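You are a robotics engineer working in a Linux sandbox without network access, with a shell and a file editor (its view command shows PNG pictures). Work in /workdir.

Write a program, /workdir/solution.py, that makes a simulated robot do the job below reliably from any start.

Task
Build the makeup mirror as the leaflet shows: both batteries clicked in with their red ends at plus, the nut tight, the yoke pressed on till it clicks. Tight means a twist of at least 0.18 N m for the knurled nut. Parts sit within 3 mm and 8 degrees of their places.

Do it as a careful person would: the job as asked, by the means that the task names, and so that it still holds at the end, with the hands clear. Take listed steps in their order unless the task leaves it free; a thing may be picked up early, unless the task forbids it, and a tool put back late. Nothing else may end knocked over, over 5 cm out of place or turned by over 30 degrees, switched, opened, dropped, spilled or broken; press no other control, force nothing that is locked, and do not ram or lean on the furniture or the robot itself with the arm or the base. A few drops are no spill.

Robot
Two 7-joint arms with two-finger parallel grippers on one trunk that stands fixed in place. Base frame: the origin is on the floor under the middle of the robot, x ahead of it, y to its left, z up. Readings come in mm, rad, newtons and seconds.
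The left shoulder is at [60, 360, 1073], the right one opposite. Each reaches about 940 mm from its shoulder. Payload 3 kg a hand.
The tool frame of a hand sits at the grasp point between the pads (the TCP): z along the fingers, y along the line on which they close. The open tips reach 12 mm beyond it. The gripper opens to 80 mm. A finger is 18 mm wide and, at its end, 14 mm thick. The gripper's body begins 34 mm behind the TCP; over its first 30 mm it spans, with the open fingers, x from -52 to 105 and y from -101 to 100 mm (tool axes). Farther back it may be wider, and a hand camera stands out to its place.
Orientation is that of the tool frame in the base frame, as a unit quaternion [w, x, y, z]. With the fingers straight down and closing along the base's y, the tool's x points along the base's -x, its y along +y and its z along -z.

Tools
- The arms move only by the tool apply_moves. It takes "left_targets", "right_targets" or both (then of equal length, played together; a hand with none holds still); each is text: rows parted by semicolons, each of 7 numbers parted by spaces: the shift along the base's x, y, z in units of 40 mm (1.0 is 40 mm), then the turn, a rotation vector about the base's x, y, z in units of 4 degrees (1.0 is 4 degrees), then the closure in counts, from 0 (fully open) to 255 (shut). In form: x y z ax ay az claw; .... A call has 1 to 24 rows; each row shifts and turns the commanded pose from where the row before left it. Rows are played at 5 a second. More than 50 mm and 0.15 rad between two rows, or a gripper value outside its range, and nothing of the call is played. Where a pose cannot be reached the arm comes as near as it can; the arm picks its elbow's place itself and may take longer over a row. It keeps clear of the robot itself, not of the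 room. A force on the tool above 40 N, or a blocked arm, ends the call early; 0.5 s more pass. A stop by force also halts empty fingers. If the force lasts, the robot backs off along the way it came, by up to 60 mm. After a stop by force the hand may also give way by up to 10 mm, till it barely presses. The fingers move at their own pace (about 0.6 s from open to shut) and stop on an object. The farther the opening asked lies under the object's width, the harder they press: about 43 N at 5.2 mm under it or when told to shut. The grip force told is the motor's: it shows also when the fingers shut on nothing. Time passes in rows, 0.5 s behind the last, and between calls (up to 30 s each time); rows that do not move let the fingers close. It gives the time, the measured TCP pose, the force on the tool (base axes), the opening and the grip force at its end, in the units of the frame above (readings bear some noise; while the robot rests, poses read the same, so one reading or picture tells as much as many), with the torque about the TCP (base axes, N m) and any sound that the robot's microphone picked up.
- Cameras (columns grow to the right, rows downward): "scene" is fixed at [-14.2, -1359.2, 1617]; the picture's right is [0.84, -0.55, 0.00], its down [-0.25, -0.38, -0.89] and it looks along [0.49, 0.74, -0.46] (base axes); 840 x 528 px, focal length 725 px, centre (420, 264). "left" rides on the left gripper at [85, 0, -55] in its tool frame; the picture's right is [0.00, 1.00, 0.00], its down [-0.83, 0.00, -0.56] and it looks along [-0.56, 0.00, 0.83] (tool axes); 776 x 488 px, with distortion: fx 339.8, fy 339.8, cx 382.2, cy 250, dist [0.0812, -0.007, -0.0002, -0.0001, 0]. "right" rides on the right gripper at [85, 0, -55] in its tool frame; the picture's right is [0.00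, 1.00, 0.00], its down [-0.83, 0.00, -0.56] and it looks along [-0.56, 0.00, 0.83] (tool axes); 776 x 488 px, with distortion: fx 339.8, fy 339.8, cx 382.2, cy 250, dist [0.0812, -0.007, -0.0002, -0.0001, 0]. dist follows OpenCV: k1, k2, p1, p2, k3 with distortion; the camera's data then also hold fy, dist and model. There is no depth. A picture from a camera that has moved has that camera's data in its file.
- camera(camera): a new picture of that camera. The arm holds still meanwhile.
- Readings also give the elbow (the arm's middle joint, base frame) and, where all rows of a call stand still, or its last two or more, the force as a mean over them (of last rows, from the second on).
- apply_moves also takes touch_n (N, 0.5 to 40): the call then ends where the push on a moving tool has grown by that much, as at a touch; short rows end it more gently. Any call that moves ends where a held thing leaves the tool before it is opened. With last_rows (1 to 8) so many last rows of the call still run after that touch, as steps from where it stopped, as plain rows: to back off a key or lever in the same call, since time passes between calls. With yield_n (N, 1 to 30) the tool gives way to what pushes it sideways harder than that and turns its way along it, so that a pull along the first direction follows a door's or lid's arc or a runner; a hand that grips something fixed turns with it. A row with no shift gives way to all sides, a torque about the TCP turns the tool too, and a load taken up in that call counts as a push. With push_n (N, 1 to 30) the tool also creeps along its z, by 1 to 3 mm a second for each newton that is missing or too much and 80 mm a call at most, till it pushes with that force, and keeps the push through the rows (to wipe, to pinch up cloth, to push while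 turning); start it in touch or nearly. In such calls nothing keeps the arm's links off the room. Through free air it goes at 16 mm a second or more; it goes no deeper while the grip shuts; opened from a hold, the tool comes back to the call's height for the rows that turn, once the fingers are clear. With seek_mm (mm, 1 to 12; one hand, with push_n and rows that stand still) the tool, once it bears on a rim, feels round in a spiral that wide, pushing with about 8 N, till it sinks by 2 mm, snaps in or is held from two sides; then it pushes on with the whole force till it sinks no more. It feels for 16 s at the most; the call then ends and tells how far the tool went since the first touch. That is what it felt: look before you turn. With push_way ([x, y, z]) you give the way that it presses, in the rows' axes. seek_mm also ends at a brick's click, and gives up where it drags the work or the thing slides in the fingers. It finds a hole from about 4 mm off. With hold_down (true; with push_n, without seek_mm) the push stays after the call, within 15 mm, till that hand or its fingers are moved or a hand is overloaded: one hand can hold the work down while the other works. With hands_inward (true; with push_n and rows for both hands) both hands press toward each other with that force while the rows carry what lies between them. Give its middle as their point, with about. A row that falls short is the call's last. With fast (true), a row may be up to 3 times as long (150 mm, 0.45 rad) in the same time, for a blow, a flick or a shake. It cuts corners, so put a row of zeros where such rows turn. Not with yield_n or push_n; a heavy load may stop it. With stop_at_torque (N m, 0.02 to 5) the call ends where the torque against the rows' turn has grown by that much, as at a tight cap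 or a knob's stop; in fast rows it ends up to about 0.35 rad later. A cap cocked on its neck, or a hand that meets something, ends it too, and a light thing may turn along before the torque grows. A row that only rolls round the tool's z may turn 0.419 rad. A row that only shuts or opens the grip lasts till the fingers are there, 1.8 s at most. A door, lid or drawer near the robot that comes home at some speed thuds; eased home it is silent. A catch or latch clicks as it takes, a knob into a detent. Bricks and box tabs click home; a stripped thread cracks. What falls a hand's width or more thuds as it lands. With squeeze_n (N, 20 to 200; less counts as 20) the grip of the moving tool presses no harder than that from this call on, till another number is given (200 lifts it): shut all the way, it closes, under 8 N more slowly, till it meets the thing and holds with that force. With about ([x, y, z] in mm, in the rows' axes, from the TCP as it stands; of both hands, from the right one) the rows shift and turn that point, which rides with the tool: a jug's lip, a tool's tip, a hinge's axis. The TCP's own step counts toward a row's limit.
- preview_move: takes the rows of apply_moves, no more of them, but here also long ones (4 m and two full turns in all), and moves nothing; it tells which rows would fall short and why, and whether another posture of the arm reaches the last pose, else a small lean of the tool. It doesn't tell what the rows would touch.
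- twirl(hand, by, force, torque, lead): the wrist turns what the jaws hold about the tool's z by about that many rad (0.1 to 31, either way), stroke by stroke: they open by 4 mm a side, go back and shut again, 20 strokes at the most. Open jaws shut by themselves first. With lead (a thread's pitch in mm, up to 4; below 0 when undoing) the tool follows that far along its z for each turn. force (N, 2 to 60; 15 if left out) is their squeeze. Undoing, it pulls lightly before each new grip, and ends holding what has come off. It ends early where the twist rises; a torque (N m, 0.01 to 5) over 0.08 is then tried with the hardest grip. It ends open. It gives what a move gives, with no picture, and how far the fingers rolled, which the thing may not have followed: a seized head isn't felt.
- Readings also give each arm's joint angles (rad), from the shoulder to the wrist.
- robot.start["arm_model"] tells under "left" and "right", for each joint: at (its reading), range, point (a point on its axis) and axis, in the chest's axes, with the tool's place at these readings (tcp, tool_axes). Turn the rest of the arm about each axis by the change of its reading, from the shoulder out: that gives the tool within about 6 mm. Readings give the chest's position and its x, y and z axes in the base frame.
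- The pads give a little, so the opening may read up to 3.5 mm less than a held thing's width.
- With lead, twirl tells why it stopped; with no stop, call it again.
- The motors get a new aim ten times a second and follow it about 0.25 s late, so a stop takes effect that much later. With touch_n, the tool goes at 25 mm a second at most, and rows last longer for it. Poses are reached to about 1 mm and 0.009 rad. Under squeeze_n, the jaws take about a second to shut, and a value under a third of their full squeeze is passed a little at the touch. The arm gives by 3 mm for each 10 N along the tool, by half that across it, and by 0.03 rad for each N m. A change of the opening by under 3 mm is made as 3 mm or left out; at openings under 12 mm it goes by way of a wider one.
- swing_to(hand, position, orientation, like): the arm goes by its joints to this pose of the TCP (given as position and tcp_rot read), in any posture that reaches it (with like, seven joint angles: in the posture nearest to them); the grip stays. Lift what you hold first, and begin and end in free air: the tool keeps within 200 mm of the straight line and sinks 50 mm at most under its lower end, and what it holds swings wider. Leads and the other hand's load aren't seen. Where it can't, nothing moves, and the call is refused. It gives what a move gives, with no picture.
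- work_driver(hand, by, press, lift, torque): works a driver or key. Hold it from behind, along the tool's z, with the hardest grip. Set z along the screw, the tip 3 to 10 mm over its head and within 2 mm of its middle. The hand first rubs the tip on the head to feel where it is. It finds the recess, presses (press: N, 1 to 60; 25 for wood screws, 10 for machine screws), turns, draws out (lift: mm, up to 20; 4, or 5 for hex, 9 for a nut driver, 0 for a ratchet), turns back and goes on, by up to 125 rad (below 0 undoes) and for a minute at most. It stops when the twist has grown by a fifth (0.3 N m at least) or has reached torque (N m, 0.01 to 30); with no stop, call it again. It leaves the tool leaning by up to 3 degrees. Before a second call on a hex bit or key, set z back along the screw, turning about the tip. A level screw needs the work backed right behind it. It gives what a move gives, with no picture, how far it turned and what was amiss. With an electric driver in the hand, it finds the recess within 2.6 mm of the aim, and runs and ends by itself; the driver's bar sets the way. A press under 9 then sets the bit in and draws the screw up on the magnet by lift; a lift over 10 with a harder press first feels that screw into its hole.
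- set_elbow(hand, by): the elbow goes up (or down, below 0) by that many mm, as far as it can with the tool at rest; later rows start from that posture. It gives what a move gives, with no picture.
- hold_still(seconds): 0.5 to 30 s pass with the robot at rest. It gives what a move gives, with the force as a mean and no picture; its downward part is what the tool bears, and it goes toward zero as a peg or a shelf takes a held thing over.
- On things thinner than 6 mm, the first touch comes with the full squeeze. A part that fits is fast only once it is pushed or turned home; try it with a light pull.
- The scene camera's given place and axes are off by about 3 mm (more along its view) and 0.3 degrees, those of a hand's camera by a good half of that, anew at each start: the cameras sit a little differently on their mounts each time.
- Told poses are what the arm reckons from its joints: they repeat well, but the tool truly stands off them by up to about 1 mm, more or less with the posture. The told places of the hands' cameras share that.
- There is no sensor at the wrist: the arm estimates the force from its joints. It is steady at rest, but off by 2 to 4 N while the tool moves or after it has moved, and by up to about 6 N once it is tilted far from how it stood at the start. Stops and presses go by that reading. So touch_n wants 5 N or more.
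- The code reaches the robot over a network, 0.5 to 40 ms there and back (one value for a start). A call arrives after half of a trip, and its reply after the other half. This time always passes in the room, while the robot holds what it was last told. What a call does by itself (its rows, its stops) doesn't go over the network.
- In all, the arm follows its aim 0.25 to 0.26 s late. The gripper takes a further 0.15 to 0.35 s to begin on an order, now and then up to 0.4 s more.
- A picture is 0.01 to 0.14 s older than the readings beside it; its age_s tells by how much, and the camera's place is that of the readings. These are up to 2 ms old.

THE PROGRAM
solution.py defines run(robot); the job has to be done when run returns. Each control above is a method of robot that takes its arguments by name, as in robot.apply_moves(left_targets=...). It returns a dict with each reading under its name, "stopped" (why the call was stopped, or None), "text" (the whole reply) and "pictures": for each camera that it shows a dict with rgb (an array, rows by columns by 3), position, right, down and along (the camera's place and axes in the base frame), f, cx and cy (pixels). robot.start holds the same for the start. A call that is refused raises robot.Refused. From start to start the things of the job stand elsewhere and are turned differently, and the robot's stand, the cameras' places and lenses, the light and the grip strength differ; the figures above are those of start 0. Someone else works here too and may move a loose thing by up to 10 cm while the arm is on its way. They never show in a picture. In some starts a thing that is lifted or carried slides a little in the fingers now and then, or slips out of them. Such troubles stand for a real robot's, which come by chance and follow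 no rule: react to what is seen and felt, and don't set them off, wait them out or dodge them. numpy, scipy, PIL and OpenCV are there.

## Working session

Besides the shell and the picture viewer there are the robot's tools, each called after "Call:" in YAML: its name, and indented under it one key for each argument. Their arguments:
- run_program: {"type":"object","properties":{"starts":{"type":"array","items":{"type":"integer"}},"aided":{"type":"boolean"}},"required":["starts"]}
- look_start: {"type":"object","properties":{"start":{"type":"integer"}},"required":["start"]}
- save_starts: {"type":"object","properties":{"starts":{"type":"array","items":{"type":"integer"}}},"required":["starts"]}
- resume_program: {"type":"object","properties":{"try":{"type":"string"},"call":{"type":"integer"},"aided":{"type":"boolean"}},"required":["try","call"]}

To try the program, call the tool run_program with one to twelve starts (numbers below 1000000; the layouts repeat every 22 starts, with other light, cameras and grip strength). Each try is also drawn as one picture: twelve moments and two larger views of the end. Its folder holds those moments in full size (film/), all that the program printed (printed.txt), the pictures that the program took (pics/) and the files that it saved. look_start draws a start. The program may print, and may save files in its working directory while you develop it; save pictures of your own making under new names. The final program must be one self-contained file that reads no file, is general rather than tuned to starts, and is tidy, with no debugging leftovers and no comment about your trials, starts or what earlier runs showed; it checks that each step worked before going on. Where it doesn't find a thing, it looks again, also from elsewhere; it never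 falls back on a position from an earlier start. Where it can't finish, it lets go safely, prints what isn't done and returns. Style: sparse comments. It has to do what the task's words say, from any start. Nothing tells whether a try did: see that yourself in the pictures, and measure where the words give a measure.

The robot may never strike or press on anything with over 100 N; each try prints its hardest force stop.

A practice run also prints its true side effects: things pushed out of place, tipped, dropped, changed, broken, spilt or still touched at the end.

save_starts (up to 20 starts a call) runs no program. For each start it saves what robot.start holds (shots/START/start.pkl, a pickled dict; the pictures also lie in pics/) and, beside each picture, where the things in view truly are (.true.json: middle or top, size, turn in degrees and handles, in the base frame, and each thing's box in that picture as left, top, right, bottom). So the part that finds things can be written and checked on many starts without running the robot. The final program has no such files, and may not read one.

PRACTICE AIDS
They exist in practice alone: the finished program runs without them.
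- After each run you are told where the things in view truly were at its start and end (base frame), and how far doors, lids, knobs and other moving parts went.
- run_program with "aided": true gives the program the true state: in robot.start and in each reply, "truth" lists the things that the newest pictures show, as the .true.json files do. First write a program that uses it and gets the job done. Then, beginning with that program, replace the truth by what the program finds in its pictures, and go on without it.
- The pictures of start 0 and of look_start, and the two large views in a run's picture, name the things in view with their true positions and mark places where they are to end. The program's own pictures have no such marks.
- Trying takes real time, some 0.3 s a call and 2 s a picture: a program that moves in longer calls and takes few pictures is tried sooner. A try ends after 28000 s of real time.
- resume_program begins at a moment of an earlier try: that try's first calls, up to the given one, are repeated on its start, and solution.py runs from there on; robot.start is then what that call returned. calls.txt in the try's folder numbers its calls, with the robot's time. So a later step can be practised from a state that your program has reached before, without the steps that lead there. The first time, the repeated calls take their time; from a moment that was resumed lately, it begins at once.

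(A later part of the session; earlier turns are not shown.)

```bash
cd /workdir; cat dev/src/d_job.py
```

```text
# ---------------------------------------------------------------- looking

LOOKOUTS = {"left": (150,), "right": (-130, -460)}
PARKED = {"left": stand(530, 150, 1380, hand(0)), "right": stand(500, -480, 1120, hand(0))}
BATTERIES = "battery 1", "battery 2"


class Watcher(Table):
    """Moves the cameras about and keeps track of the things."""

    def __init__(self, robot):
        super().__init__()
        self.robot = robot
        self.left, self.right = Arm(robot, "left"), Arm(robot, "right")
        self.arm, self.searches = self.left, 0
        self.held = self.grip = self.hold = self.first_hold = None

    def use(self, arm):
        if arm is not self.arm:
            self.park()
            self.arm = arm

    def park(self):
        self.arm.opening = OPEN
        self.travel(PARKED[self.arm.side])

    @property
    def load(self):
        return apply(self.hold, SKINS[kind(self.held)]) if self.held else None

    def travel(self, goal, *onward):
        poses = self.plan_way(self.arm, goal, self.load, onward)
        poses = drop_test(self, poses)  #D
        stopped = poses and self.arm.play(poses)
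        if stopped:
            raise Trouble(stopped)
        if max(gap(self.arm.pose, goal)) > 3:
            self.arm.go(goal)

    def survey(self):
        self.views = []
        for arm in (self.left, self.right):
            self.use(arm)
            pictures = [self.robot.start["pictures"][arm.side]]
            for y in LOOKOUTS[arm.side]:
                arm.go(stand(570, y, 1030, hand(0, 12)))
                pictures.insert(0, arm.look().picture)
            for picture in pictures[::-1]:
                if not arm.calibrated:
                    arm.calibrate(picture)
            self.views += [arm.view_of(picture) for picture in pictures]
            arm.wood = wood_colour(arm.view_of(pictures[0]))
        self.find_wall()
        for name, stance in LAID_OUT.items():
            found = sightings(name, [stance], self.views)
            for i, key in enumerate(BATTERIES if name == "battery" else (name,)):
                if i < len(found):
                    self.note(key, found[i])
                elif name != "leaflet":
                    self.lost.add(key)
            if found and name in ("leaflet", "base", "head", "yoke"):
                for view in self.views:
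                    view.cover.append((SOLIDS[name], found[0]))
        if not self.lost.intersection(BATTERIES):
            first, second = (self.loose[key] for key in BATTERIES)
            self.loose["battery rest"] = frame((first + second)[:3, 3] / 2, first[:3, :3])

    def note(self, key, T):
        on_rest = key in ("yoke", "head") and T[2, 2] > 0.99 and abs((T - LAID_OUT[key].pose)[2, 3]) < 5
        for each in (key, key + " rest") if on_rest else (key,):
            self.loose[each] = T
            self.lost.discard(each)
        note_pose('note', key, T, self.robot)  #D

    def look(self):
        view = self.arm.look()
        if self.held:
            self.check_hold(view)
        return view

    def check_hold(self, view):
        """Measures how the part lies in the fingers, also if it has slid down in them, and hides it in the view."""
        name = kind(self.held)
        if abs(self.arm.width - self.grip.width) > 3:
            raise Trouble(f"the {name} slipped out")
        solids, doubt, expected = SOLIDS[name], np.array(PARTS[name].doubt), view.tool @ self.first_hold
        T, share = fit(solids, expected, [view], doubt, view.tool, 12)
        slides = [fit(solids, shifted(expected, -drop * Z), [view], doubt * (1.5, 1, 1.5, 1, 2, 1), view.tool, 30)[0] for drop in (4, 11, 18, 25)]
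        slid, slid_share = max((fit(solids, slid, [view], doubt, view.tool) for slid in slides), key=lambda option: option[1])
        log('hold', name, '%.2f %.2f' % (share, slid_share), f1(six_of(inv(view.tool) @ T @ inv(self.first_hold))), f1(six_of(inv(view.tool) @ slid @ inv(self.first_hold))))  #D
        note_fit(name, view, expected, T, share)  #D
        if slid_share > share + 0.1:
            T, share = slid, slid_share
        if share > 0.3:
            self.hold = inv(view.tool) @ T
            if max(gap(self.hold, self.first_hold)) > 4:
                self.first_hold = self.hold
        note_pose('held', name, view.tool @ self.hold, self.robot)  #D
        view.cover.append((solids, view.tool @ self.hold))

    def look_at(self, point, distance, bearing=0, slanted=False):
        """Takes a picture of a point from about that far and that side; gives None where the arm has no room for it."""
        arm, clearance = self.arm, self.gauge(self.arm, self.load)
        tries = [(1, 20), (1, 5), (1, -10), (1.3, 5), (1.3, -10), (1.3, -25), (1.8, -25)]
        for farther, lean in [(1, -5)] * slanted + tries:
            T = frame(rotation=hand(heading(point - arm.shoulder) + bearing, lean))
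            T = shifted(T, point - apply(T @ arm.mount, farther * distance * np.array([0, -0.1, 1])))
            if arm.slack(T) > 10 and clearance(T) > 25:
                arm.opening = 0 if self.held else OPEN
                self.travel(T)
                return self.look()
        return None

    def model(self, key):
        """A thing's solids; the base's include what is fitted on it, as far as that shows."""
        if key != "base":
            return SOLIDS[kind(key)] + HEAD * (key == "head rest" and "head" in self.loose)
        solids = BASE[:1] + ROD if self.has("cover") else BASE
        if self.has("cover") and not self.has("yoke"):
            solids = solids + BLADE
        return solids + [solid.raised(T[2, 3]) for name, T in self.fitted if name not in ("battery", "head") for solid in SOLIDS[name]]

    def find(self, key):
        """Looks for a thing however it lies: first where it was, then all over the table, and from several sides."""
        self.use(self.right)
        name, stances, below = kind(key), FALLEN[kind(key)], 0
        supports = cKDTree(self.obstacles(*self.lost))
        if key == "base" and self.has("cover"):
            below, supports = PARTS["cover"].seat, None
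            name, stances = "cover", [Stance(COVER_COLOURS, on_table(below))]
        known = [(kind(other), T) for other, T in self.loose.items() if other not in self.lost]
        if "base" not in self.lost:
            known += [(other, self.base @ T) for other, T in self.fitted]
        cover = [(SOLIDS[other], T) for other, T in known if other in ("leaflet", "head", "yoke", "column", name)]
        spots = [(*self.loose[key][:2, 3], TABLE)] if key in self.loose else []
        self.searches += 1
        side = 23 * self.searches % 60 - 30
        for spot in np.array(spots + [(700, y, TABLE) for y in (-100, -450, 220)]):
            views = []
            for bearings in ((-60, 0, 60), (120, -120)):
                for bearing in bearings:
                    view = self.look_at(spot, 330, side + bearing, bearing != 0)
                    if view:
                        view.cover += cover
                        views.append(view)
                for T in sightings(name, stances, views, [(v - 270, v + 270) for v in spot[:2]], supports)[:3] if views else ():
                    if all(norm(middle_of(name, T) - middle_of(name, taken)) > 10 for other, taken in known if other == name):
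                        if self.confirm(key, shifted(T, -below * Z), views, side + 30):
                            return
        raise Trouble(f"the {kind(key)} was not found")

    def confirm(self, key, T, views, bearing):
        """Takes a closer look at a sighting from another side, and notes its pose if it holds."""
        before, self.loose[key] = self.loose.get(key), T
        middle = middle_of(kind(key), T)
        close = self.look_at(middle, 220, bearing, True) or self.look_at(middle, 220)
        if close:
            flat, leaning = (fit(self.model(key), T, [close] + views, spread, frame(middle), 14) for spread in (ON_TABLE, ANYHOW))
            log('confirm %.2f %.2f' % (flat[1], leaning[1]))  #D
            leans = norm(six_of(leaning[0] @ inv(T))[3:5]) > 4 and leaning[1] > flat[1] + 0.03
            T, share = leaning if leans and key not in ("base", "head rest") else flat
            note_fit(key, close, self.loose[key], T, share)  #D
            if share > 0.4:
                self.note(key, levelled(kind(key), T))
                return True
        del self.loose[key]
        if before is not None:
            self.loose[key] = before
        return False

    def locate(self, keys):
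        for key in self.lost.intersection(keys):
            self.find(key)

    def measure(self, key, view, limit, spread=ON_TABLE):
        """Refits a loose thing in a view, where it is expected within the limit."""
        before = self.loose[key]
        T, share = fit(self.model(key), before, [view], np.array(spread), upright_pivot(before), 14)
        note_fit(key, view, before, T, share, self.model(key))  #D
        note_pose('measure %.2f' % share, key, T, self.robot)  #D
        if share < 0.38 or norm(T[:3, 3] - before[:3, 3]) > limit:
            self.lost.add(key)
            raise Trouble(f"the {kind(key)} is not where it was")
        self.loose[key] = T

    def check_base(self, view):
        self.measure("base", view, 12, (2.5, 2.5, 1, 0.2, 0.2, 1.5))

    def turn_by_marks(self, views):
        T = fit(BASE[:2], self.base, views, ON_TABLE, search=14)[0]
        marks = grid_of((36, 38.7, 41.5), (-SLOT, SLOT), 16)
        return [(views[-1].sample("red", apply(T @ spin, marks)), T @ spin) for spin in spins(Z, range(0, 360, 2))]

    def turn_by_shape(self, views):
        shape = [solid.raised(PARTS["yoke"].seat) for solid in YOKE] if self.has("yoke") else BLADE
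        fits = [fit(shape, self.base @ spin, views, np.array([1, 1, 1, 0.1, 0.1, 8]), shifted(self.base, 108 * Z), 6)
                for spin in spins(Z, range(-90, 90, 10))]
        return [(share, frame(self.base[:3, 3], turn(Z, heading(T[:, 0])))) for T, share in fits]

    def read_base(self):
        """Finds the base's exact place and turn: by its plus marks, else by the blade or the yoke."""
        self.use(self.right)
        self.locate(["base"])
        covered, views = self.has("cover"), []
        height, distance = (150, 250) if self.has("yoke") else (108, 85) if covered else (20, 250)
        for bearing in (0, 70, 180, -70):
            view = self.look_at(apply(self.base, height * Z), distance, bearing)
            if view is None:
                continue
            views.append(view)
            if covered:
                self.check_base(view)
            if len(views) > covered:
                merit, T = max(self.turn_by_shape(views) if covered else self.turn_by_marks(views), key=lambda option: option[0])
                note_pose('turn %.2f' % merit, 'base', T, self.robot)  #D
                if merit > 0.35:
                    self.loose["base"] = T
                    return self.check_base(view)
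        self.lost.add("base")
        raise Trouble("the base's turn was not seen")

    def lies_on(self, key, seat, above=3.5):
        """Whether a loose part was last seen at a seat in the base, or up to that much above it."""
        if key not in self.loose or key in self.lost:
            return False
        name = kind(key)
        T = inv(self.base @ seat) @ self.loose[key]
        T = T @ FLIPS[name] if name in ("column", "head") and T[2, 2] < 0 else T
        axes = (0,) if name == "battery" else (2,) if name in ROUND else (0, 2)
        return norm(T[:2, 3]) < 6 and -6 < T[2, 3] < above and all(T[i, i] > math.cos(math.radians(7)) for i in axes)

    def check_seat(self, key, seat, view):
        """Makes sure by sight that a part which was let go is at its seat."""
        name = kind(key)
        if name != "cover":
            view.cover.append((SOLIDS[name], self.base @ seat))
            self.check_base(view)
            view.cover.pop()
        expected = self.base @ seat
        view.cover.append((ROD + BLADE, self.base))
        aside = 4 if name == "cover" else 1
        T, share = fit(SOLIDS[name], expected, [view], np.array([aside, aside, 3, 2, 2, 2]), search=14)
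        note_fit(name, view, expected, T, share)  #D
        log('seat', name, '%.2f' % share, f1(six_of(inv(expected) @ T)))  #D
        if share < 0.38:
            self.lost.add(key)
            raise Trouble(f"the {name} is not on the base")
        if name == "cover" and norm((T - expected)[:3, 3]) < 15:
            self.loose["base"] = shifted(self.base, (T - expected)[:3, 3] * (1, 1, 0))
        self.note(key, T)
        if not self.lies_on(key, seat):
            raise Trouble(f"the {name} is not seated")

    def count_in(self, key, seat):
        del self.loose[key]
        self.fitted.append((kind(key), seat))
        self.right.clicked = False


# ---------------------------------------------------------------- handling

class Handler(Watcher):
    """Takes, carries and sets down the parts."""

    def follow(self, key, pose, view, limit):
        """Measures a thing anew, and moves a hand pose along with it."""
        before = self.loose[key]
        self.measure(key, view, limit)
        spun = turn(Z, 0 if key in ROUND and abs(before[2, 2]) > 0.99 else six_of(self.loose[key] @ inv(before))[5])
        return frame(spun @ (pose - before)[:3, 3] + (*self.loose[key][:2, 3], before[2, 3]), spun @ pose[:3, :3])

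    def pick(self, key, grip):
        arm, name, points = self.arm, kind(key), self.obstacles(key)
        pose = self.loose[key] @ grip.pose
        arm.opening = self.widest(arm, [lifted(pose, up) for up in (22, 45, 70, 100)], grip.width, points)
        self.travel(lifted(pose, 70), pose)
        pose = self.follow(key, pose, arm.look(), 15)
        arm.go(lifted(pose, 22), step=20)
        pose = self.follow(key, pose, arm.look(), 4)
        arm.jaws(min(grip.width + 28, self.widest(arm, [pose, lifted(pose, 11)], grip.width, points)))
        self.lost.add(key)
        self.failed_grips.append(pose)
        arm.go(pose, step=5, within=1.2, touch_n=10)
        width = arm.jaws(0)
        if abs(width - grip.width) > 2:
            raise Trouble(f"the grip on the {name} failed")
        self.failed_grips.pop()
        self.lost.discard(key)
        hold = hold_of(name, inv(self.loose.pop(key)) @ pose)
        if name == "yoke" and grip.fits:
            # The pads settle on the nearest flats of the hub.
            askew = wrap(2 * heading(hold[:, 0])) / 2
            hold = frame(rotation=turn(Z, math.copysign(11.25, askew) - askew)) @ hold
        self.held, self.grip, self.hold, self.first_hold, arm.clicked = key, grip._replace(width=width), hold, hold, False
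        arm.rise(25, 10)
        self.look()
        if (arm.pose @ hold)[2, 3] - (arm.pose @ self.hold)[2, 3] > 10 and grip.fits:
            arm.lower(25, 7)
            self.release(18)
            raise Trouble(f"the {name} slid in the fingers")

    def release(self, extra):
< truncated lines 305-442 >
...ery(swept[:, :2])[0].min() > 12 and self.plan_slide(goal)[0] < math.inf:
                self.loose["head rest"] = goal
                cost = self.plan_fetch("head", goal, targets).cost
                self.loose["head rest"] = rest
                if cost < 9:
                    log('rest goes by', distance, aside)  #D
                    return self.slide_rest(goal)
        raise Trouble("the head is out of reach")

    def fetch(self, keys, seats):
        """Has the right hand take one of the parts, so that it can be put at one of the seats in the base."""
        targets = [self.base @ seat for seat in seats]
        if self.held:
            self.look()
            if self.arm is self.right and self.grip.fits and self.choose(targets) is not None:
                return
            self.put_aside()
        self.locate(keys)
        for moves_left in (3, 2, 1, 0):
            self.use(self.right)
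            (_, grip), key = min(((self.plan_fetch(key, self.loose[key], targets), key) for key in keys), key=lambda option: option[0].cost)
            if grip:
                return self.pick(key, grip)
            if moves_left and key == "head" and gap(self.loose[key], self.loose["head rest"])[0] < 5:
                self.pull_rest(targets)
            elif moves_left:
                self.bring_closer(key, targets)
        raise Trouble(f"the {kind(key)} cannot be gripped where it is")

    def align(self, seats, above, aside=0.0):
        """Brings the held part exactly over one of its seats, that much above it; gives the seat and the hand's pose there.

        On the way it stops higher up, and that far aside, to see the base."""
        arm, name, clearance = self.arm, kind(self.held), self.gauge(self.arm, self.load)

        def lookout(pose):
            return shifted(pose, (above + 22) * Z - aside * unit(pose[:3, 0] * (1, 1, 0)))

        targets = [self.base @ seat for seat in seats]
        target = self.choose([T for T in targets if not aside or clearance(lookout(T @ inv(self.hold))) > 20] or targets)
        if target is None:
            raise Trouble(f"the {name} cannot be put on as it is held")
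        seat, pose, off = inv(self.base) @ target, target @ inv(self.hold), (arm.pose @ self.hold - target)[:3, 3]
        if name in ROUND and norm(off[:2]) < 5 and off[2] < above - 8:
            return seat, shifted(arm.pose, -off[2] * Z)
        for _ in range(3):
            self.travel(lookout(pose), pose)
            self.check_base(self.look())
            before, pose = pose, self.base @ seat @ inv(self.hold)
            if max(gap(before, pose)) < 5:
                break
        arm.go(shifted(pose, (above + 22) * Z), step=20)
        arm.go(shifted(pose, (above + 8) * Z), step=20, touch_n=10)
        arm.go(shifted(pose, above * Z), step=20, within=1.0, touch_n=10)
        return seat, pose

    def press_home(self, over):
        """Presses with the shut fingertips, which touch the part at that pose; tells whether it clicked."""
        arm = self.right
        if norm((arm.pose - over)[:3, 3]) > 25:
            arm.opening = 40
            self.travel(shifted(over, 30 * Z))
        else:
            arm.rise(max(10, over[2, 3] - arm.pose[2, 3] + 5))
        arm.go(shifted(over, 11 * Z), within=1)
        arm.jaws(0)
        arm.lower(14, 6, 2)
        arm.press()
        log('click', arm.clicked, 'height %.1f' % (arm.pose[2, 3] - over[2, 3]))  #D
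        arm.rise(15)
        return arm.clicked

    def recover(self):
        """Frees the hand after a mishap, and notes a part that it has lost."""
        arm = self.arm
        arm.reading = self.robot.hold_still(seconds=1.0)
        if self.held and abs(arm.width - self.grip.width) > 3:
            key = self.release(0)
            self.loose[key] = frame((*self.loose[key][:2, 3], TABLE))
        if not self.held:
            arm.jaws(min(OPEN, arm.width + 14))
        if arm.pose[2, 3] < TABLE + 260:
            arm.move(shifted(arm.pose, (10 if self.held in ROUND else 30) * Z) if self.held else lifted(arm.pose, 30), 10)

    def start_afresh(self):
        if self.held:
            self.put_aside()
        self.park()

    def let_go(self):
        """Empties the hand: onto a free place if it can, else onto whatever is below."""
        try:
            self.put_aside()
        except Trouble:
            self.recover()
        if self.held:
            self.arm.lower(self.arm.pose[2, 3] - TABLE, 7)
            self.release(18)
            self.arm.rise(45)


# ---------------------------------------------------------------- the steps

PITCH = 1.75
TWIST = 0.32


class Job(Handler):
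    def __init__(self, robot):
        super().__init__(robot)
        self.rest_home = None

    def handy(self, T, points, spare):
        """Whether the right hand can do all the work on a base that stands there."""
        arm, radial = self.right, heading(T[:3, 3] - self.right.shoulder)
        poses = [stand(*T[:2, 3], TABLE + height, hand(radial)) for height in (90, 270)]
        if not self.has("cover"):
            poses += [T @ stand(0, side * SLOT, height) @ grip_at(0, 10, -8, 90 * side) for side in SIDES for height in (38, 90)]
        if min(map(arm.slack, poses)) < spare:
            return False
        poses += [stand(*T[:2, 3], TABLE + 94, hand(radial + yaw)) for yaw in range(-100, 201, 30)]
        return all(self.room(arm, pose, 60, points) > spare for pose in poses)

    def set_base(self):
        """Reads the base, and shifts or turns it a little where the hand could not work on it."""
        if self.held and self.held not in BATTERIES:
            self.put_aside()
        self.read_base()
        if self.has("cover") or self.handy(self.base, self.obstacles("base"), 3):
            return
        if self.held:
            self.put_aside()
        points, base = self.obstacles("base"), self.base
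        nearby = cKDTree(points[:, :2])
        for x, y, angle in sorted(grid_of(range(-160, 161, 10), range(-160, 161, 10), range(-45, 46, 5)), key=lambda v: norm(v * (1, 1, 1.5))):
            place = frame(base[:3, 3] + (x, y, 0), turn(Z, angle) @ base[:3, :3])
            if nearby.query(place[:2, 3])[0] > 75 and self.handy(place, points, 16) and self.is_bare(place[:3, 3], 75, nearby):
                log('base goes by', x, y, angle)  #D
                grip = self.plan_fetch("base", base, [place]).grip
                if grip:
                    self.pick("base", grip)
                    self.put_down(place, [place])
                    return self.read_base()
                break
        raise Trouble("the base is out of reach")

    def put_battery(self):
        arm, keys = self.right, [key for key in BATTERIES if key in self.loose or key in self.lost or key == self.held]
        taken = [T[1, 3] for name, T in self.fitted if name == "battery"]
        slots = [stand(0, y, PARTS["battery"].seat) for y in (-SLOT, SLOT) if y not in taken]
        if not self.held:
            self.locate(keys)
        key, slot = next(((key, slot) for key in keys for slot in slots if self.lies_on(key, slot, 9)), (None, None))
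        if key is None:
            seats = [shifted(slot, 11 * Z) @ spin for slot in slots for spin in ROLLED]
            self.fetch(keys, seats)
            slot = stand(0, self.align(seats, 5)[0][1, 3].round(), PARTS["battery"].seat)
            arm.lower(14, 6, 2)
            key = self.release(8)
        self.press_home(self.base @ slot @ grip_at(7, 10, -12, math.copysign(90, slot[1, 3])))
        arm.opening = OPEN
        arm.rise(50)
        view = arm.look()
        self.check_seat(key, slot, view)
        minus, plus = (view.sample("red", apply(self.base @ slot, grid_of((15 * end, 19 * end), 0, 0))) for end in SIDES)
        log('red ends', f2((minus, plus)))  #D
        if minus > plus + 0.3:
            self.lost.add(key)
            raise Trouble("the battery lies the wrong way round")
        self.count_in(key, slot)

    def thread_on(self, name):
        """Lowers the cover, the column or the nut over the rod; the nut stays on top of the thread."""
        arm, height = self.right, PARTS[name].seat + (10 if name == "nut" else 0)
        seat = stand(0, 0, height)
        self.locate([name])
        if not self.lies_on(name, seat):
            seats = [seat @ spin for spin in ANY_YAW]
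            self.fetch([name], seats)
            pose = self.align(seats, 113 - height, 110 if name == "cover" else 0)[1]
            self.set_in(pose)
            if name == "nut" and arm.pose[2, 3] < pose[2, 3] - 4.5:
                # Only its underside catches on the thread.
                self.hold = self.first_hold = self.hold @ FLIPS["nut"]
                arm.rise(36, 6)
                raise Trouble("the nut is upside down")
            self.release(18)
            arm.rise(124 - height)
            arm.jaws(OPEN)
        self.check_seat(name, seat, arm.look())
        self.count_in(name, seat)

    def stroke_nut(self, yaw, firmly):
        """Turns the nut by one stroke of the wrist; gives the angle and whether the twist stopped it."""
        arm, nut = self.right, self.fitted[-1][1]
        arm.spin((yaw - tilt_and_yaw(arm.pose)[1] + 20) % 360 - 20)
        arm.go(stand(*self.base[:2, 3], TABLE + nut[2, 3] + 14, hand(yaw)), within=1)
        if abs(arm.jaws(0) - PARTS["nut"].grips[0].width) > 2.5:
            raise Trouble("the grip on the nut failed")
        start = tilt_and_yaw(arm.pose)[1]
        stopped = arm.spin(-280, 5, stop_at_torque=TWIST, push_n=20, push_way=[0, 0, -1]) if firmly else arm.spin(-280)
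        angle = (start - tilt_and_yaw(arm.pose)[1] + 20) % 360 - 20
        nut[2, 3] = max(PARTS["nut"].seat, nut[2, 3] - PITCH * angle / 360)
        arm.jaws(44)
        log('turned %.0f' % angle, 'to %.1f' % nut[2, 3])  #D
        if stopped and "torque" not in stopped:
            raise Trouble(stopped)
        return angle, bool(stopped)

    def screw_nut(self):
        """Runs the nut down, then turns it, with the base pressed down, till the twist stops two strokes running."""
        arm, nut, seat = self.right, self.fitted[-1][1], PARTS["nut"].seat
        yaw = heading(self.base[:3, 3] - arm.shoulder) - arm.roll_range[0] - 20
        arm.opening = 44
        self.travel(stand(*self.base[:2, 3], TABLE + 140, hand(yaw)))
        self.check_base(arm.look())
        note_nut(self)  #D
        while nut[2, 3] > seat + 2.4:
            self.stroke_nut(yaw, False)
        stopped = tight = False
        for _ in range(7):
            stopped_before, (angle, stopped) = stopped, self.stroke_nut(yaw, True)
            tight = stopped_before and stopped and angle < 45
            if tight:
                break
        arm.rise(45)
        arm.jaws(OPEN)
        view = arm.look()
        note_nut(self)  #D
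        self.check_base(view)
        fits = [fit(NUT, self.base @ stand(0, 0, seat + up), [view], np.array([0.5, 0.5, 3, 0.5, 0.5, 0.1])) for up in (0, 5, 10)]
        height = (inv(self.base) @ max(fits, key=lambda option: option[1])[0])[2, 3]
        log('nut height %.1f' % height, 'tight', tight)  #D
        if height > seat + 3:
            nut[2, 3] = height
        if height > seat + 3 or not tight:
            raise Trouble("the nut is not tight")

    def put_yoke(self):
        arm, seats = self.right, [shifted(spin, PARTS["yoke"].seat * Z) for spin in HALF_TURN]
        if not self.held:
            self.locate(["yoke"])
        seat = next((seat for seat in seats if self.lies_on("yoke", seat, 6)), None)
        if seat is None:
            self.fetch(["yoke"], seats)
            seat, pose = self.align(seats, 19)
            self.set_in(pose)
            self.release(18)
            self.loose["base"] = shifted(self.base, (arm.pose - pose)[:3, 3] * (0.5, 0.5, 0))
        overs = [self.base @ seat @ grip_at(32.5, 0, yaw=yaw) for yaw in (-21, 21, 159, 201)]
        clicked = self.press_home(min((over for over in overs if arm.slack(over) > -10), key=lambda over: gap(over, arm.pose)[1], default=overs[0]))
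        arm.rise(70)
        arm.jaws(OPEN)
        self.check_seat("yoke", seat, arm.look())
        if not clicked:
            raise Trouble("the yoke did not click")
        self.count_in("yoke", seat)

    def put_head(self):
        arm, seats = self.right, [shifted(spin, PARTS["head"].seat * Z) for spin in HALF_TURN]
        self.locate(["head"])
        seat = next((seat for seat in seats if self.lies_on("head", seat)), None)
        if seat is None:
            self.fetch(["head"], seats)
            seat, pose = self.align(seats, 20)
            self.set_in(pose, 4)
            self.release(30)
            arm.rise(45)
            arm.jaws(OPEN)
        self.check_seat("head", seat, arm.look())
        self.count_in("head", seat)

    def put_rest_back(self):
        if self.rest_home is not None:
            self.locate(["head rest"])
            if self.loose["head rest"][:3, 0] @ self.rest_home[:3, 0] < 0:
                self.rest_home = self.rest_home @ HALF_TURN[1]
            self.slide_rest(self.rest_home)
            distance, angle = gap(self.loose["head rest"], self.rest_home)
            if distance > 25 or angle > 15:
                raise Trouble("the head's rest is not back in its place")

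    def attempt(self, title, step):
        """Tries a step till it works, freeing the hand and looking again after each mishap."""
        for failures in range(10):
            try:
                if failures in (4, 7):
                    self.start_afresh()
                if "base" in self.lost and step != self.set_base:
                    self.set_base()
                step()
                return True
            except (Trouble, self.robot.Refused) as trouble:
                print(f"{title}: {str(trouble)[:70]}")
                log('TROUBLE', title, trouble)  #D
                self.recover()
        return False

    def steps(self):
        return [("looking over the table", self.survey), ("readying the base", self.set_base),
                ("the first battery", self.put_battery), ("the second battery", self.put_battery),
                *[(f"the {name}", functools.partial(self.thread_on, name)) for name in ROUND],
                ("tightening the nut", self.screw_nut), ("reading the blade", self.read_base), ("the yoke", self.put_yoke),
                ("the mirror head", self.put_head), ("putting the head's rest back", self.put_rest_back)]


def work(job, steps):
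    try:
        while steps and job.attempt(*steps[0]):
            save_state(job, steps[0][0])  #D
            steps.pop(0)
    except Exception as error:
        print(f"{steps[0][0]}: {error!r}")
        log(traceback.format_exc())  #D
    if steps:
        save_state(job, 'gave up')  #D
        print("Not done:", ", ".join(title for title, _ in steps))
    else:
        print("The mirror is built.")
    if job.held:
        job.attempt("letting go", job.let_go)
    job.attempt("clearing the hand", job.park)
```

```bash
cd /workdir; sed -n 303,445p dev/src/d_job.py
```

```text
    def release(self, extra):
        """Lets go; the part counts as lost till it has been seen again."""
        key, self.held = self.held, None
        self.loose[key] = self.arm.pose @ self.hold
        self.lost.add(key)
        self.arm.jaws(min(OPEN, self.grip.width + extra))
        return key

    def set_in(self, pose, slack=6):
        """Lowers the held part till it touches, feels for the way on if it is too high, and makes sure that it went all the way."""
        arm, floor = self.arm, (pose @ self.hold)[2, 3]
        for seeks_left in (2, 1, 0):
            arm.lower(arm.pose[2, 3] - pose[2, 3] + 8, 8, 3)
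            log('left to go %.1f' % (arm.pose[2, 3] - pose[2, 3]))  #D
            if arm.pose[2, 3] - pose[2, 3] < 2.5 and arm.width > self.grip.width - 3:
                return
            self.look()
            if (arm.pose @ self.hold)[2, 3] < floor + slack:
                return
            if seeks_left:
                arm.seek()
        raise Trouble(f"the {kind(self.held)} did not go on")

    def choose(self, targets, grace=2):
        """The easiest of the targets at which the held part can be let go, or None."""
        options = self.placings(self.arm, self.hold, self.grip.width, targets, self.obstacles(), grace)
        return next((target for _, target in options[:5] if self.arm.reaches(target @ inv(self.hold))), None)

    def put_down(self, place, ways):
        arm, name, target = self.arm, kind(self.held), self.choose(ways)
        if target is None:
            raise Trouble(f"the {name} cannot be put down as it is held")
        self.travel(shifted(target @ inv(self.hold), 20 * Z), target @ inv(self.hold))
        self.look()
        pose = target @ inv(self.hold)
        if name == "head" and self.grip.fits:
            self.set_in(pose)
        else:
            arm.go(shifted(pose, 16 * Z), within=1, touch_n=10)
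            arm.lower(arm.pose[2, 3] - pose[2, 3] + 2, 10 if name == "base" else 7, 3)
        key = self.release(18)
        arm.go(lifted(arm.pose, 45), step=20)
        arm.jaws(OPEN)
        self.loose[key] = place
        self.measure(key, arm.look(), 15)
        self.lost.discard(key)

    def put_aside(self):
        """Lays the held part on the table, or the head back on its rest."""
        self.look()
        options = itertools.islice(self.places(self.held, self.arm.pose[:3, 3]), 400)
        if self.held == "head" and self.grip.fits:
            rest = self.loose["head rest"]
            options = itertools.chain([(rest, [rest @ spin for spin in HALF_TURN])], options)
        for place, ways in options:
            if self.choose(ways, 0) is not None:
                return self.put_down(place, ways)
        raise Trouble(f"there is no place for the {kind(self.held)}")

    def plan_fetch(self, key, T, targets):
        return self.plan_move(self.right, key, T, self.grips_on(self.right, key, T, fitting=True), targets)

    def plan_relay(self, arm, key, T, targets, moves, count=240):
        """The first of so many moves that leave a part where and how the right hand can take it well: a grip, a place and its ways.

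        With no number of moves, it is one to any open spot."""
        grips = self.grips_on(arm, key, T)
        options = self.places(key, T[:3, 3]) if moves == 1 else self.places(key, (620, -300, 0), 20 if moves else 45)
        for place, ways in itertools.islice(options, count if grips else 0):
            if moves == 1 and not self.grips_on(self.right, key, place, fitting=True) or not moves and gap(place, T)[0] < 60:
                continue
            grip = self.plan_move(arm, key, T, grips, ways).grip
            if grip and moves == 1 and self.plan_fetch(key, place, targets).cost > 25:
                continue
            if grip and (moves != 2 or self.plan_relay(self.right, key, place, targets, 1, 32)):
                return grip, place, ways
        return None

    def bring_closer(self, key, targets):
        for moves, arm in itertools.product((1, 2, None), (self.right, self.left)):
            if self.grips_on(arm, key, self.loose[key]):
                self.use(arm)
                relay = self.plan_relay(arm, key, self.loose[key], targets, moves, 100 if moves == 2 else 240)
                if relay:
                    log('relay', arm.side, moves)  #D
                    self.pick(key, relay[0])
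                    return self.put_down(*relay[1:])
        self.lost.add(key)
        raise Trouble(f"the {kind(key)} cannot be gripped where it is")

    def plan_slide(self, goal):
        """The cost and the grip on a post of the head's rest that is easiest for sliding it to the goal."""
        points, own = self.obstacles("head", "head rest"), np.r_[SKINS["head rest"], SKINS["head"]]
        rest = self.loose["head rest"]
        return min((Plan(sum(self.effort(self.right, T @ grip, 27, points, apply(T, own), 1.5) for T in (rest, goal))
                         + self.distrust(rest @ grip), grip) for grip in POST_GRIPS), key=first)

    def slide_rest(self, goal):
        """Slides the head's rest over the table, with the head if that is on it."""
        self.use(self.right)
        arm, loaded = self.right, "head" in self.loose
        cost, grip = self.plan_slide(goal)
        if cost == math.inf:
            raise Trouble("the head's rest is out of reach")
        self.lost.update(["head"] * loaded)
        back = stand(0, 0, -45)
        arm.opening = OPEN
        self.failed_grips.append(self.loose["head rest"] @ grip)
        self.travel(self.loose["head rest"] @ grip @ back, self.loose["head rest"] @ grip, goal @ grip, goal @ grip @ back)
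        self.measure("head rest", arm.look(), 15)
        self.lost.add("head rest")
        pose = frame((*self.loose["head rest"][:2, 3], LAID_OUT["head"].pose[2, 3]), turn(Z, heading(self.loose["head rest"][:, 0])))
        try:
            arm.opening = 27
            arm.go(pose @ grip @ stand(0, 0, -20), step=10, within=1.2)
            arm.go(pose @ grip, step=5, within=1.2, touch_n=10)
            if abs(arm.jaws(0) - 17) > 3:
                raise Trouble("the grip on the head's rest failed")
            arm.go(shifted(frame((*goal[:2, 3], pose[2, 3]), turn(Z, heading(goal[:, 0]))) @ grip, 0.5 * Z), step=8)
            self.loose["head rest"] = arm.pose @ inv(grip)
            self.failed_grips.pop()
        finally:
            arm.jaws(27)
            arm.move(arm.pose @ back, 10)
        arm.jaws(OPEN)
        self.measure("head rest", arm.look(), 20)
        self.note("head" if loaded else "head rest", self.loose["head rest"])

    def pull_rest(self, targets):
        """Slides the head's rest toward the robot, no farther than the hand needs to take the head."""
        rest = self.loose["head rest"]
        if self.rest_home is None:
            self.rest_home = rest
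        nearby = cKDTree(self.obstacles("head", "head rest")[:, :2])
        inward = unit((self.right.shoulder - rest[:3, 3]) * (1, 1, 0))
        for distance, aside in itertools.product(range(30, 221, 15), (0, -25, 25, -50, 50)):
            goal = shifted(rest, distance * turn(Z, aside) @ inward)
            swept = np.concatenate([apply(shifted(rest, k * (goal - rest)[:3, 3]), SKINS["head rest"]) for k in (0.3, 0.65, 1)])
            if nearby.query(swept[:, :2])[0].min() > 12 and self.plan_slide(goal)[0] < math.inf:
                self.loose["head rest"] = goal
                cost = self.plan_fetch("head", goal, targets).cost
                self.loose["head rest"] = rest
```

```bash
cd /workdir; cat dev/src/c_plan.py
```

```text
# ---------------------------------------------------------------- grips and room to move

HAND = [Box((-20.5, 20.5), (-101, 101), (-60, -34)), Box((-28, 28), (-101, 101), (-105, -60)),
        Box((-52, -20), (-17, 17), (-82, -45)), Box((78, 112), (-18, 18), (-82, -50)),
        Box((20, 55), (-9, 9), (-100, -80)), Box((55, 85), (-9, 9), (-92, -70)), Box((-48, 48), (-48, 48), (-260, -105))]
HAND_CORNERS = np.concatenate([grid_of(*box.limits) for box in HAND])
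FAR = 32.0
NOTHING = np.zeros((0, 3))
Grip = collections.namedtuple("Grip", "cost pose width fits", defaults=[True])
Plan = collections.namedtuple("Plan", "cost grip")
NO_PLAN = Plan(math.inf, None)


def distance_to(boxes, points):
    limits = np.array([box.limits for box in boxes])
    points = points[((points > limits[..., 0].min(0) - FAR) & (points < limits[..., 1].max(0) + FAR)).all(1)].T
    beyond = np.maximum(limits[..., :1] - points, points - limits[..., 1:])
    return (norm(np.maximum(beyond, 0), axis=1) + np.minimum(beyond.max(1), 0)).min(initial=FAR)


def distance_to_limb(end, direction, length, radius, points):
    points = points[points[:, 2] > end[2] - 2 * radius - FAR]
    along = np.clip((end - points) @ direction, 0, length)
    return min(norm(points - end + along[:, None] * direction, axis=1).min(initial=math.inf), end[2] - TABLE) - radius


def stand(x, y, z, rotation=np.eye(3)):
    return frame((x, y, z), rotation)


def at_height(T, z):
    return stand(*T[:2, 3], z, T[:3, :3])


def grip_at(height, lean, ahead=0.0, yaw=0.0):
    rotation = hand(yaw, lean)
    return frame(height * Z + ahead * rotation[:, 2], rotation)


def kind(key):
    return key.rstrip(" 12")


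def laid_at(name, T, spot):
    """The pose with the turn of T in which a part lies on the table with its middle over a spot."""
    T = shifted(T, spot - middle_of(name, T))
    return shifted(T, (TABLE - apply(T, SKINS[name])[:, 2].min()) * Z)


@dataclass
class Part:
    """seat is the part's height in the base. grips are in the part's frame and hold for each of its turns; with those that
    fit, it can be put on. lays are its ways to lie on the table, each with the turns from which it settles into that.
    doubt is how far it may settle in the fingers."""
    seat: float
    grips: list
    turns: list
    lays: list
    doubt: tuple = (1.5, 0.5, 2.5, 1.5, 4, 1.5)


def first(option):
    return option[0]


SAME = frame()
ANY_YAW = spins(Z, range(0, 360, 15))
HALF_TURN = spins(Z, (0, 180))
ROLLED = spins(X, range(-60, 61, 5))
SIDEWAYS = frame(rotation=ON_ITS_SIDE)
FLIPS = {name: stand(0, 0, height, turn(X, 180)) for name, height in (("column", 24.9), ("nut", 11.9), ("head", 0))}
POST_GRIPS = [stand(68.5 * s, 13 * t, -43, hand(90 * t, lean)) for s in SIDES for t in SIDES for lean in (35, 38, 45, 52)]
BATTERY_GRIPS = [Grip(abs(lean) / 10 + 5 * (ahead < -8) + abs(aside), grip_at(0, lean, ahead, 90) @ stand(aside, 0, 0), 49.5)
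                 for lean in range(-20, 41, 10) for ahead, aside in ((-8, 0), (-12, 0), (-9, -5), (-9, 5))]
BATTERY_GRIPS += [Grip(cost + abs(x) / 10 + lean / 10, stand(x, 0, height + math.sqrt(lean) / 2, hand(0, lean)), width, False)
                  for cost, height, width in ((4, 7, 13.6), (6, 11.5, 13.6), (12, 16.5, 10.5))
                  for x in (-19, -10, 0, 10, 19) for lean in (0, 15, 30)]
YOKE_GRIPS = [Grip(0, grip_at(17, 0, yaw=yaw), 20.9) for yaw in (-19, 19)]
YOKE_GRIPS += [Grip(4, shifted(grip_at(81, lean, -11, 90), 68 * s * X), 16.4, False) for s in SIDES for lean in (-45, -55)]
YOKE_GRIPS += [Grip(6 + abs(lean) / 20, frame(yoke_arc(angle), turn(Y, -angle) @ turn(X, roll)) @ grip_at(0, lean, -5 - abs(lean) / 11, yaw), 7.8, False)
               for angle in (25, 45, 65) for roll in range(0, 360, 30) for lean in (-45, 0, 45) for yaw in (0, 180)]
HEAD_GRIPS = [Grip(abs(lean) / 10 + abs(around) / 15, frame(turn(Y, around) @ (47 * Z), hand(0, lean)), 16.0)
              for lean in range(-50, 51, 10) for around in (0, 20, 40, -20, -40) if lean * around >= 0]
HEAD_GRIPS += [Grip(8, frame(turn(Y, around) @ (47 * Z), hand(0, lean)), 16.0, False)
               for around in (-60, 60) for lean in (around / 2, around, around * 1.5)]
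HEAD_GRIPS += [Grip(12, frame(rotation=turn(X, 90)) @ stand(x, 0, z, hand(yaw, lean)), 14.6, False)
               for x, z, yaw, lean in ((73.8, 7.8, 0, 45), (71, 7.5, 0, 22), (68.5, 5.5, 0, 0), (68.5, 5.5, 180, 0))]
HEAD_TURNS = HALF_TURN + [FLIPS["head"] @ spin for spin in HALF_TURN]
PARTS = {
    "base": Part(0, [Grip(lean / 10, grip_at(84, lean), 11.8) for lean in (0, 15, 30, 45)], ANY_YAW, [(SAME, ANY_YAW)]),
    "battery": Part(27, BATTERY_GRIPS, HALF_TURN, [(SAME, ROLLED)], (0.8, 0.5, 1.5, 2, 2, 2)),
    "cover": Part(16, [Grip((lean - 42) / 3, shifted(grip_at(43.5, lean), 1.3 * X), 26.6) for lean in (42, 47)]
                  + [Grip(3, grip_at(41, lean), 26.6, False) for lean in (0, 20)], ANY_YAW, [(SAME, ANY_YAW)]),
    "column": Part(55, [Grip(lean / 10, grip_at(24 + lean / 15, lean), 21.1) for lean in (0, 15, 30)]
                   + [Grip(8, grip_at(16, lean, -8), 21.1) for lean in (-45, -55)] + [Grip(8, grip_at(13, -89, -4), 21.1, False)],
                   ANY_YAW + [FLIPS["column"] @ spin for spin in ANY_YAW], [(SAME, ANY_YAW), (SIDEWAYS, ANY_YAW)]),
    "nut": Part(80, [Grip(abs(lean) / 10 + 4 * (lean < 0), grip_at(14 + abs(lean) / 15, lean), 31.0) for lean in (0, 15, 30, -27)]
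                + [Grip(8, grip_at(7, lean, -10), 31.0) for lean in (-45, -55)] + [Grip(8, grip_at(6, -90, -4), 31.0, False)],
                ANY_YAW + [FLIPS["nut"] @ spin for spin in ANY_YAW],
                [(SAME, ANY_YAW), (SIDEWAYS, [tip @ spin for tip in spins(Y, (0, -12, 12)) for spin in ANY_YAW]), (FLIPS["nut"], ANY_YAW)]),
    "yoke": Part(94, YOKE_GRIPS, HALF_TURN, [(SAME, HALF_TURN), (frame(rotation=turn(X, 91.4)), HALF_TURN)], (1.5, 0.5, 2.5, 2, 4, 3)),
    "head": Part(179, HEAD_GRIPS, HEAD_TURNS, [(lay, HEAD_TURNS) for lay in spins(Y, (0, 45, -45)) + spins(X, [90])]),
}


def hold_of(name, grip):
    """The part's pose in the hand. The column and the head are alike either way up: their top is toward the hand."""
    hold = inv(grip)
    return hold @ FLIPS[name] if name in ("column", "head") and hold[2, 2] > 0 else hold


class Table:
    """What is known to lie where, and what the hands can do there."""

    def __init__(self):
        self.loose, self.lost, self.fitted, self.failed_grips, self.wall, self.views = {}, set(), [], [], 480.0, []

    @property
    def base(self):
        return self.loose["base"]

    def has(self, name):
        return any(name == fitted for fitted, _ in self.fitted)

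    def obstacles(self, *without):
        things = [(kind(key), T) for key, T in self.loose.items() if key not in without]
        if "base" in self.loose and "base" not in without:
            things += [(name, self.base @ T) for name, T in self.fitted]
        return np.concatenate([apply(T, SKINS[name]) for name, T in things] + [np.zeros((1, 3))])

    def room(self, arm, T, width, points, gripped=NOTHING):
        """The least gap between the arm and the points, the table or the wall; only the fingers may touch gripped."""
        local, corners = apply(inv(T), points), apply(T, HAND_CORNERS)
        wrist, forearm, pin, _, _ = arm.posture(T)
        tips = apply(T, mirrored((9, width / 2 + 14, 12)))
        return min(distance_to(HAND, np.r_[local, apply(inv(T), gripped)]), distance_to(fingers(width), local),
                   distance_to_limb(wrist, forearm, 250, 70, points), distance_to_limb(wrist + 70 * pin, forearm, 120, 60, points),
                   corners[:, 2].min() - TABLE, 4 * (tips[:, 2].min() - TABLE), self.wall - corners[:, 1].max(), self.wall - wrist[1] - 130)

    def effort(self, arm, T, width, points, gripped=NOTHING, grace=0):
        """The cost of coming down to a pose; infinite where it is out of reach or in the way of something."""
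        if T[2, 2] > -0.45:
            return math.inf
        slack = min(arm.slack(T), arm.slack(lifted(T, 70)))
        room = math.inf if slack >= -2 * grace else -math.inf
        for up in (0, 12, 30, 55):
            if room >= -grace:
                room = min(room, self.room(arm, lifted(T, up), width, points, gripped))
        if room < -grace:
            return math.inf
        return 4 * math.exp(-slack / 15) + 8 * math.exp(-room / 4) + abs(arm.posture(T).roll - arm.posture(arm.pose).roll) / 400

    def widest(self, arm, poses, width, points):
        """The widest opening round a part's width for which the fingers have room at the poses."""
        openings = [min(OPEN, width + extra) for extra in (OPEN, 28, 17, 9)]
        return next((opening for opening in openings if all(self.room(arm, T, opening, points) > 3 for T in poses)), openings[-1])

    def distrust(self, pose):
        return sum(6 * math.exp(-sum(gap(pose, failed)) / 20) for failed in self.failed_grips)

    def grips_on(self, arm, key, T, fitting=False):
        """The grips that a hand can take on a part that lies at T, with all their costs."""
        name, points, grips = kind(key), self.obstacles(key), []
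        gripped = apply(T, SKINS[name])
        for grip in PARTS[name].grips:
            turned = []
            for spin in PARTS[name].turns if grip.fits or not fitting else ():
                pose = T @ spin @ grip.pose
                if pose[2, 2] < -0.5 and abs(pose[2, 1]) < (0.4 if grip.fits and name != "head" else 0.75):
                    cost = grip.cost + 20 * abs(pose[2, 1]) + self.effort(arm, pose, grip.width + 9, points, gripped)
                    turned.append(grip._replace(cost=cost + self.distrust(pose), pose=spin @ grip.pose))
            grips += sorted(turned, key=first)[:5]
        return [grip for grip in grips if grip.cost < math.inf]

    def placings(self, arm, hold, width, targets, points, grace=0):
        """(cost, target) for the targets at which a part that is held so can be let go, the easiest first."""
        options = [(self.effort(arm, target @ inv(hold), width + 8, points, grace=grace), target) for target in targets]
        return sorted((option for option in options if option[0] < math.inf), key=first)

    def plan_move(self, arm, key, T, grips, targets):
        """The easiest of the grips on a part at T that also serves to put it at one of the targets."""
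        points, queue = self.obstacles(key), [(grip.cost + 4, grip, None) for grip in grips]
        while queue:
            queue.sort(key=first)
            cost, grip, goal = queue.pop(0)
            if goal is None:
                hold = hold_of(kind(key), grip.pose)
                queue += [(grip.cost + more, grip, target @ inv(hold)) for more, target in self.placings(arm, hold, grip.width, targets, points)[:2]]
            elif arm.reaches(T @ grip.pose, goal):
                log('plan', arm.side, key, '%.1f' % cost, 'w', grip.width, *['yaw %.0f tilt %.0f' % (tilt_and_yaw(H)[1], np.degrees(norm(tilt_and_yaw(H)[0]))) for H in (T @ grip.pose, goal)])  #D
                return Plan(cost, grip)
        return NO_PLAN

    def gauge(self, arm, load):
        """A function that tells the clearance of the hand, and of the held part's skin if there is one, at a pose."""
        points, width = self.obstacles(), OPEN if load is None else arm.width
        nearby = cKDTree(points)

        def clearance(T):
            room = self.room(arm, T, width, points)
            if load is None:
                return room
            carried = apply(T, load)
            return min(room, nearby.query(carried, distance_upper_bound=2 * FAR)[0].min() / 1.6, carried[:, 2].min() - TABLE)

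        return clearance

    def plan_way(self, arm, goal, load=None, onward=()):
        """Poses that lead to the goal over what is in the way, and leave the arm fit for the onward poses.

        A load goes no higher than it must, and not toward the table's edge."""
        start, clearance, ways = arm.pose, self.gauge(arm, load), []

        def clear_height(T):
            lowest = max(T[2, 3], TABLE + 165) if load is None or "base" in self.lost else TABLE + 35
            heights, rooms = lowest + np.arange(0, 330, 15), []
            while len(rooms) < len(heights) and max(rooms, default=0) <= 16:
                T = at_height(T, heights[len(rooms)])
                rooms.append(min(clearance(T), arm.slack(T) + 25))
            return heights[np.argmax(rooms)]

        def drawn_in(T, by):
            x, y, z = T[:3, 3] + by * unit((arm.shoulder - T[:3, 3]) * (1, 1, 0))
            return stand(x if load is None else max(x, min(T[0, 3], 590)), y, z, T[:3, :3])

        for other_way, inward in itertools.product((False, True), (0, 70, 140)):
            near, far = drawn_in(start, inward), drawn_in(goal, inward)
            track = arm.route(near, far, 30, other_way)
            track = [start] + (arm.route(start, near, 30) + track + arm.route(far, goal, 30) if inward else track)
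            heights, index = np.array([clear_height(T) for T in track]), np.arange(len(track))
            heights[[0, -1]] = np.maximum(heights[[0, -1]], (start[2, 3], goal[2, 3]))
            heights = (heights - 30 * np.maximum(abs(index - index[:, None]) - 1, 0)).max(1)
            track = [at_height(T, height) for T, height in zip(track, heights)]
            up, down = (arm.route(a, b) if gap(a, b)[0] > 0.01 else [] for a, b in ((start, track[0]), (track[-1], goal)))
            poses = up + track[1:] + down
            least, misses = min(map(clearance, track)), arm.misses(poses)
            if least > 0 and 0 not in misses:
                ways.append((min(least - 12, 0) - 5 * len(misses) - 20 * (not arm.reaches(*onward, by=poses)), poses))
                if ways[-1][0] == 0:
                    log('way', other_way, inward, round(least), heights[::2].round())  #D
                    return poses
        if not ways:
            raise Trouble("there is no free way")
        log('way poor', [round(way[0]) for way in ways])  #D
        return max(ways, key=first)[1]

    def is_bare(self, spot, radius, nearby):
        """Whether a round spot is on the table, with no other thing on it."""
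        if nearby.query(spot[:2])[0] < radius:
            return False
        edge = ring(radius, TABLE, 16) + (*spot[:2], 0)
        return all(any(view.sample("no wood", point[None]) < 0.5 for view in self.views if view.sees(point[None])[0])
                   for point in edge[edge[:, 0] < 600])

    def places(self, key, near, spare=20):
        """(pose, ways to let go) for laying a part on bare table, the nearest spots first."""
        name, taken, nearby = kind(key), [], cKDTree(self.obstacles(key)[:, :2])
        radius = max(30, norm(SKINS[name] - SKINS[name].mean(0), axis=1).max()) + spare
        spots = grid_of(range(500, 821, 15), range(-520, 300, 15), 0)
        for spot in spots[np.argsort(norm((spots - near)[:, :2], axis=1))]:
            in_reach = norm((spot - self.right.shoulder)[:2]) < (830 if name == "cover" else 760)
            if "base" in self.lost and norm((spot - self.base[:3, 3])[:2]) < 170 + radius:
                continue
            if in_reach and all(norm(spot - old) > 45 for old in taken) and self.is_bare(spot, radius, nearby):
                taken.append(spot)
                for lay, turns in PARTS[name].lays:
                    for spin in spins(Z, (0,) if turns is ANY_YAW and abs(lay[2, 2]) > 0.99 else range(0, 360, 45)):
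                        yield laid_at(name, spin @ lay, spot), [laid_at(name, spin @ lay @ each, spot) for each in turns]

    def find_wall(self):
        """The wall on the left runs along the table's edge."""
        view, ys = self.views[0], np.arange(380, 700, 5)
        wood = [y for y in ys if view.sample("wood", grid_of(range(620, 800, 15), y, TABLE)) > 0.5]
        self.wall = max(wood, default=440) + 20.0
        log('wall', self.wall)  #D
```

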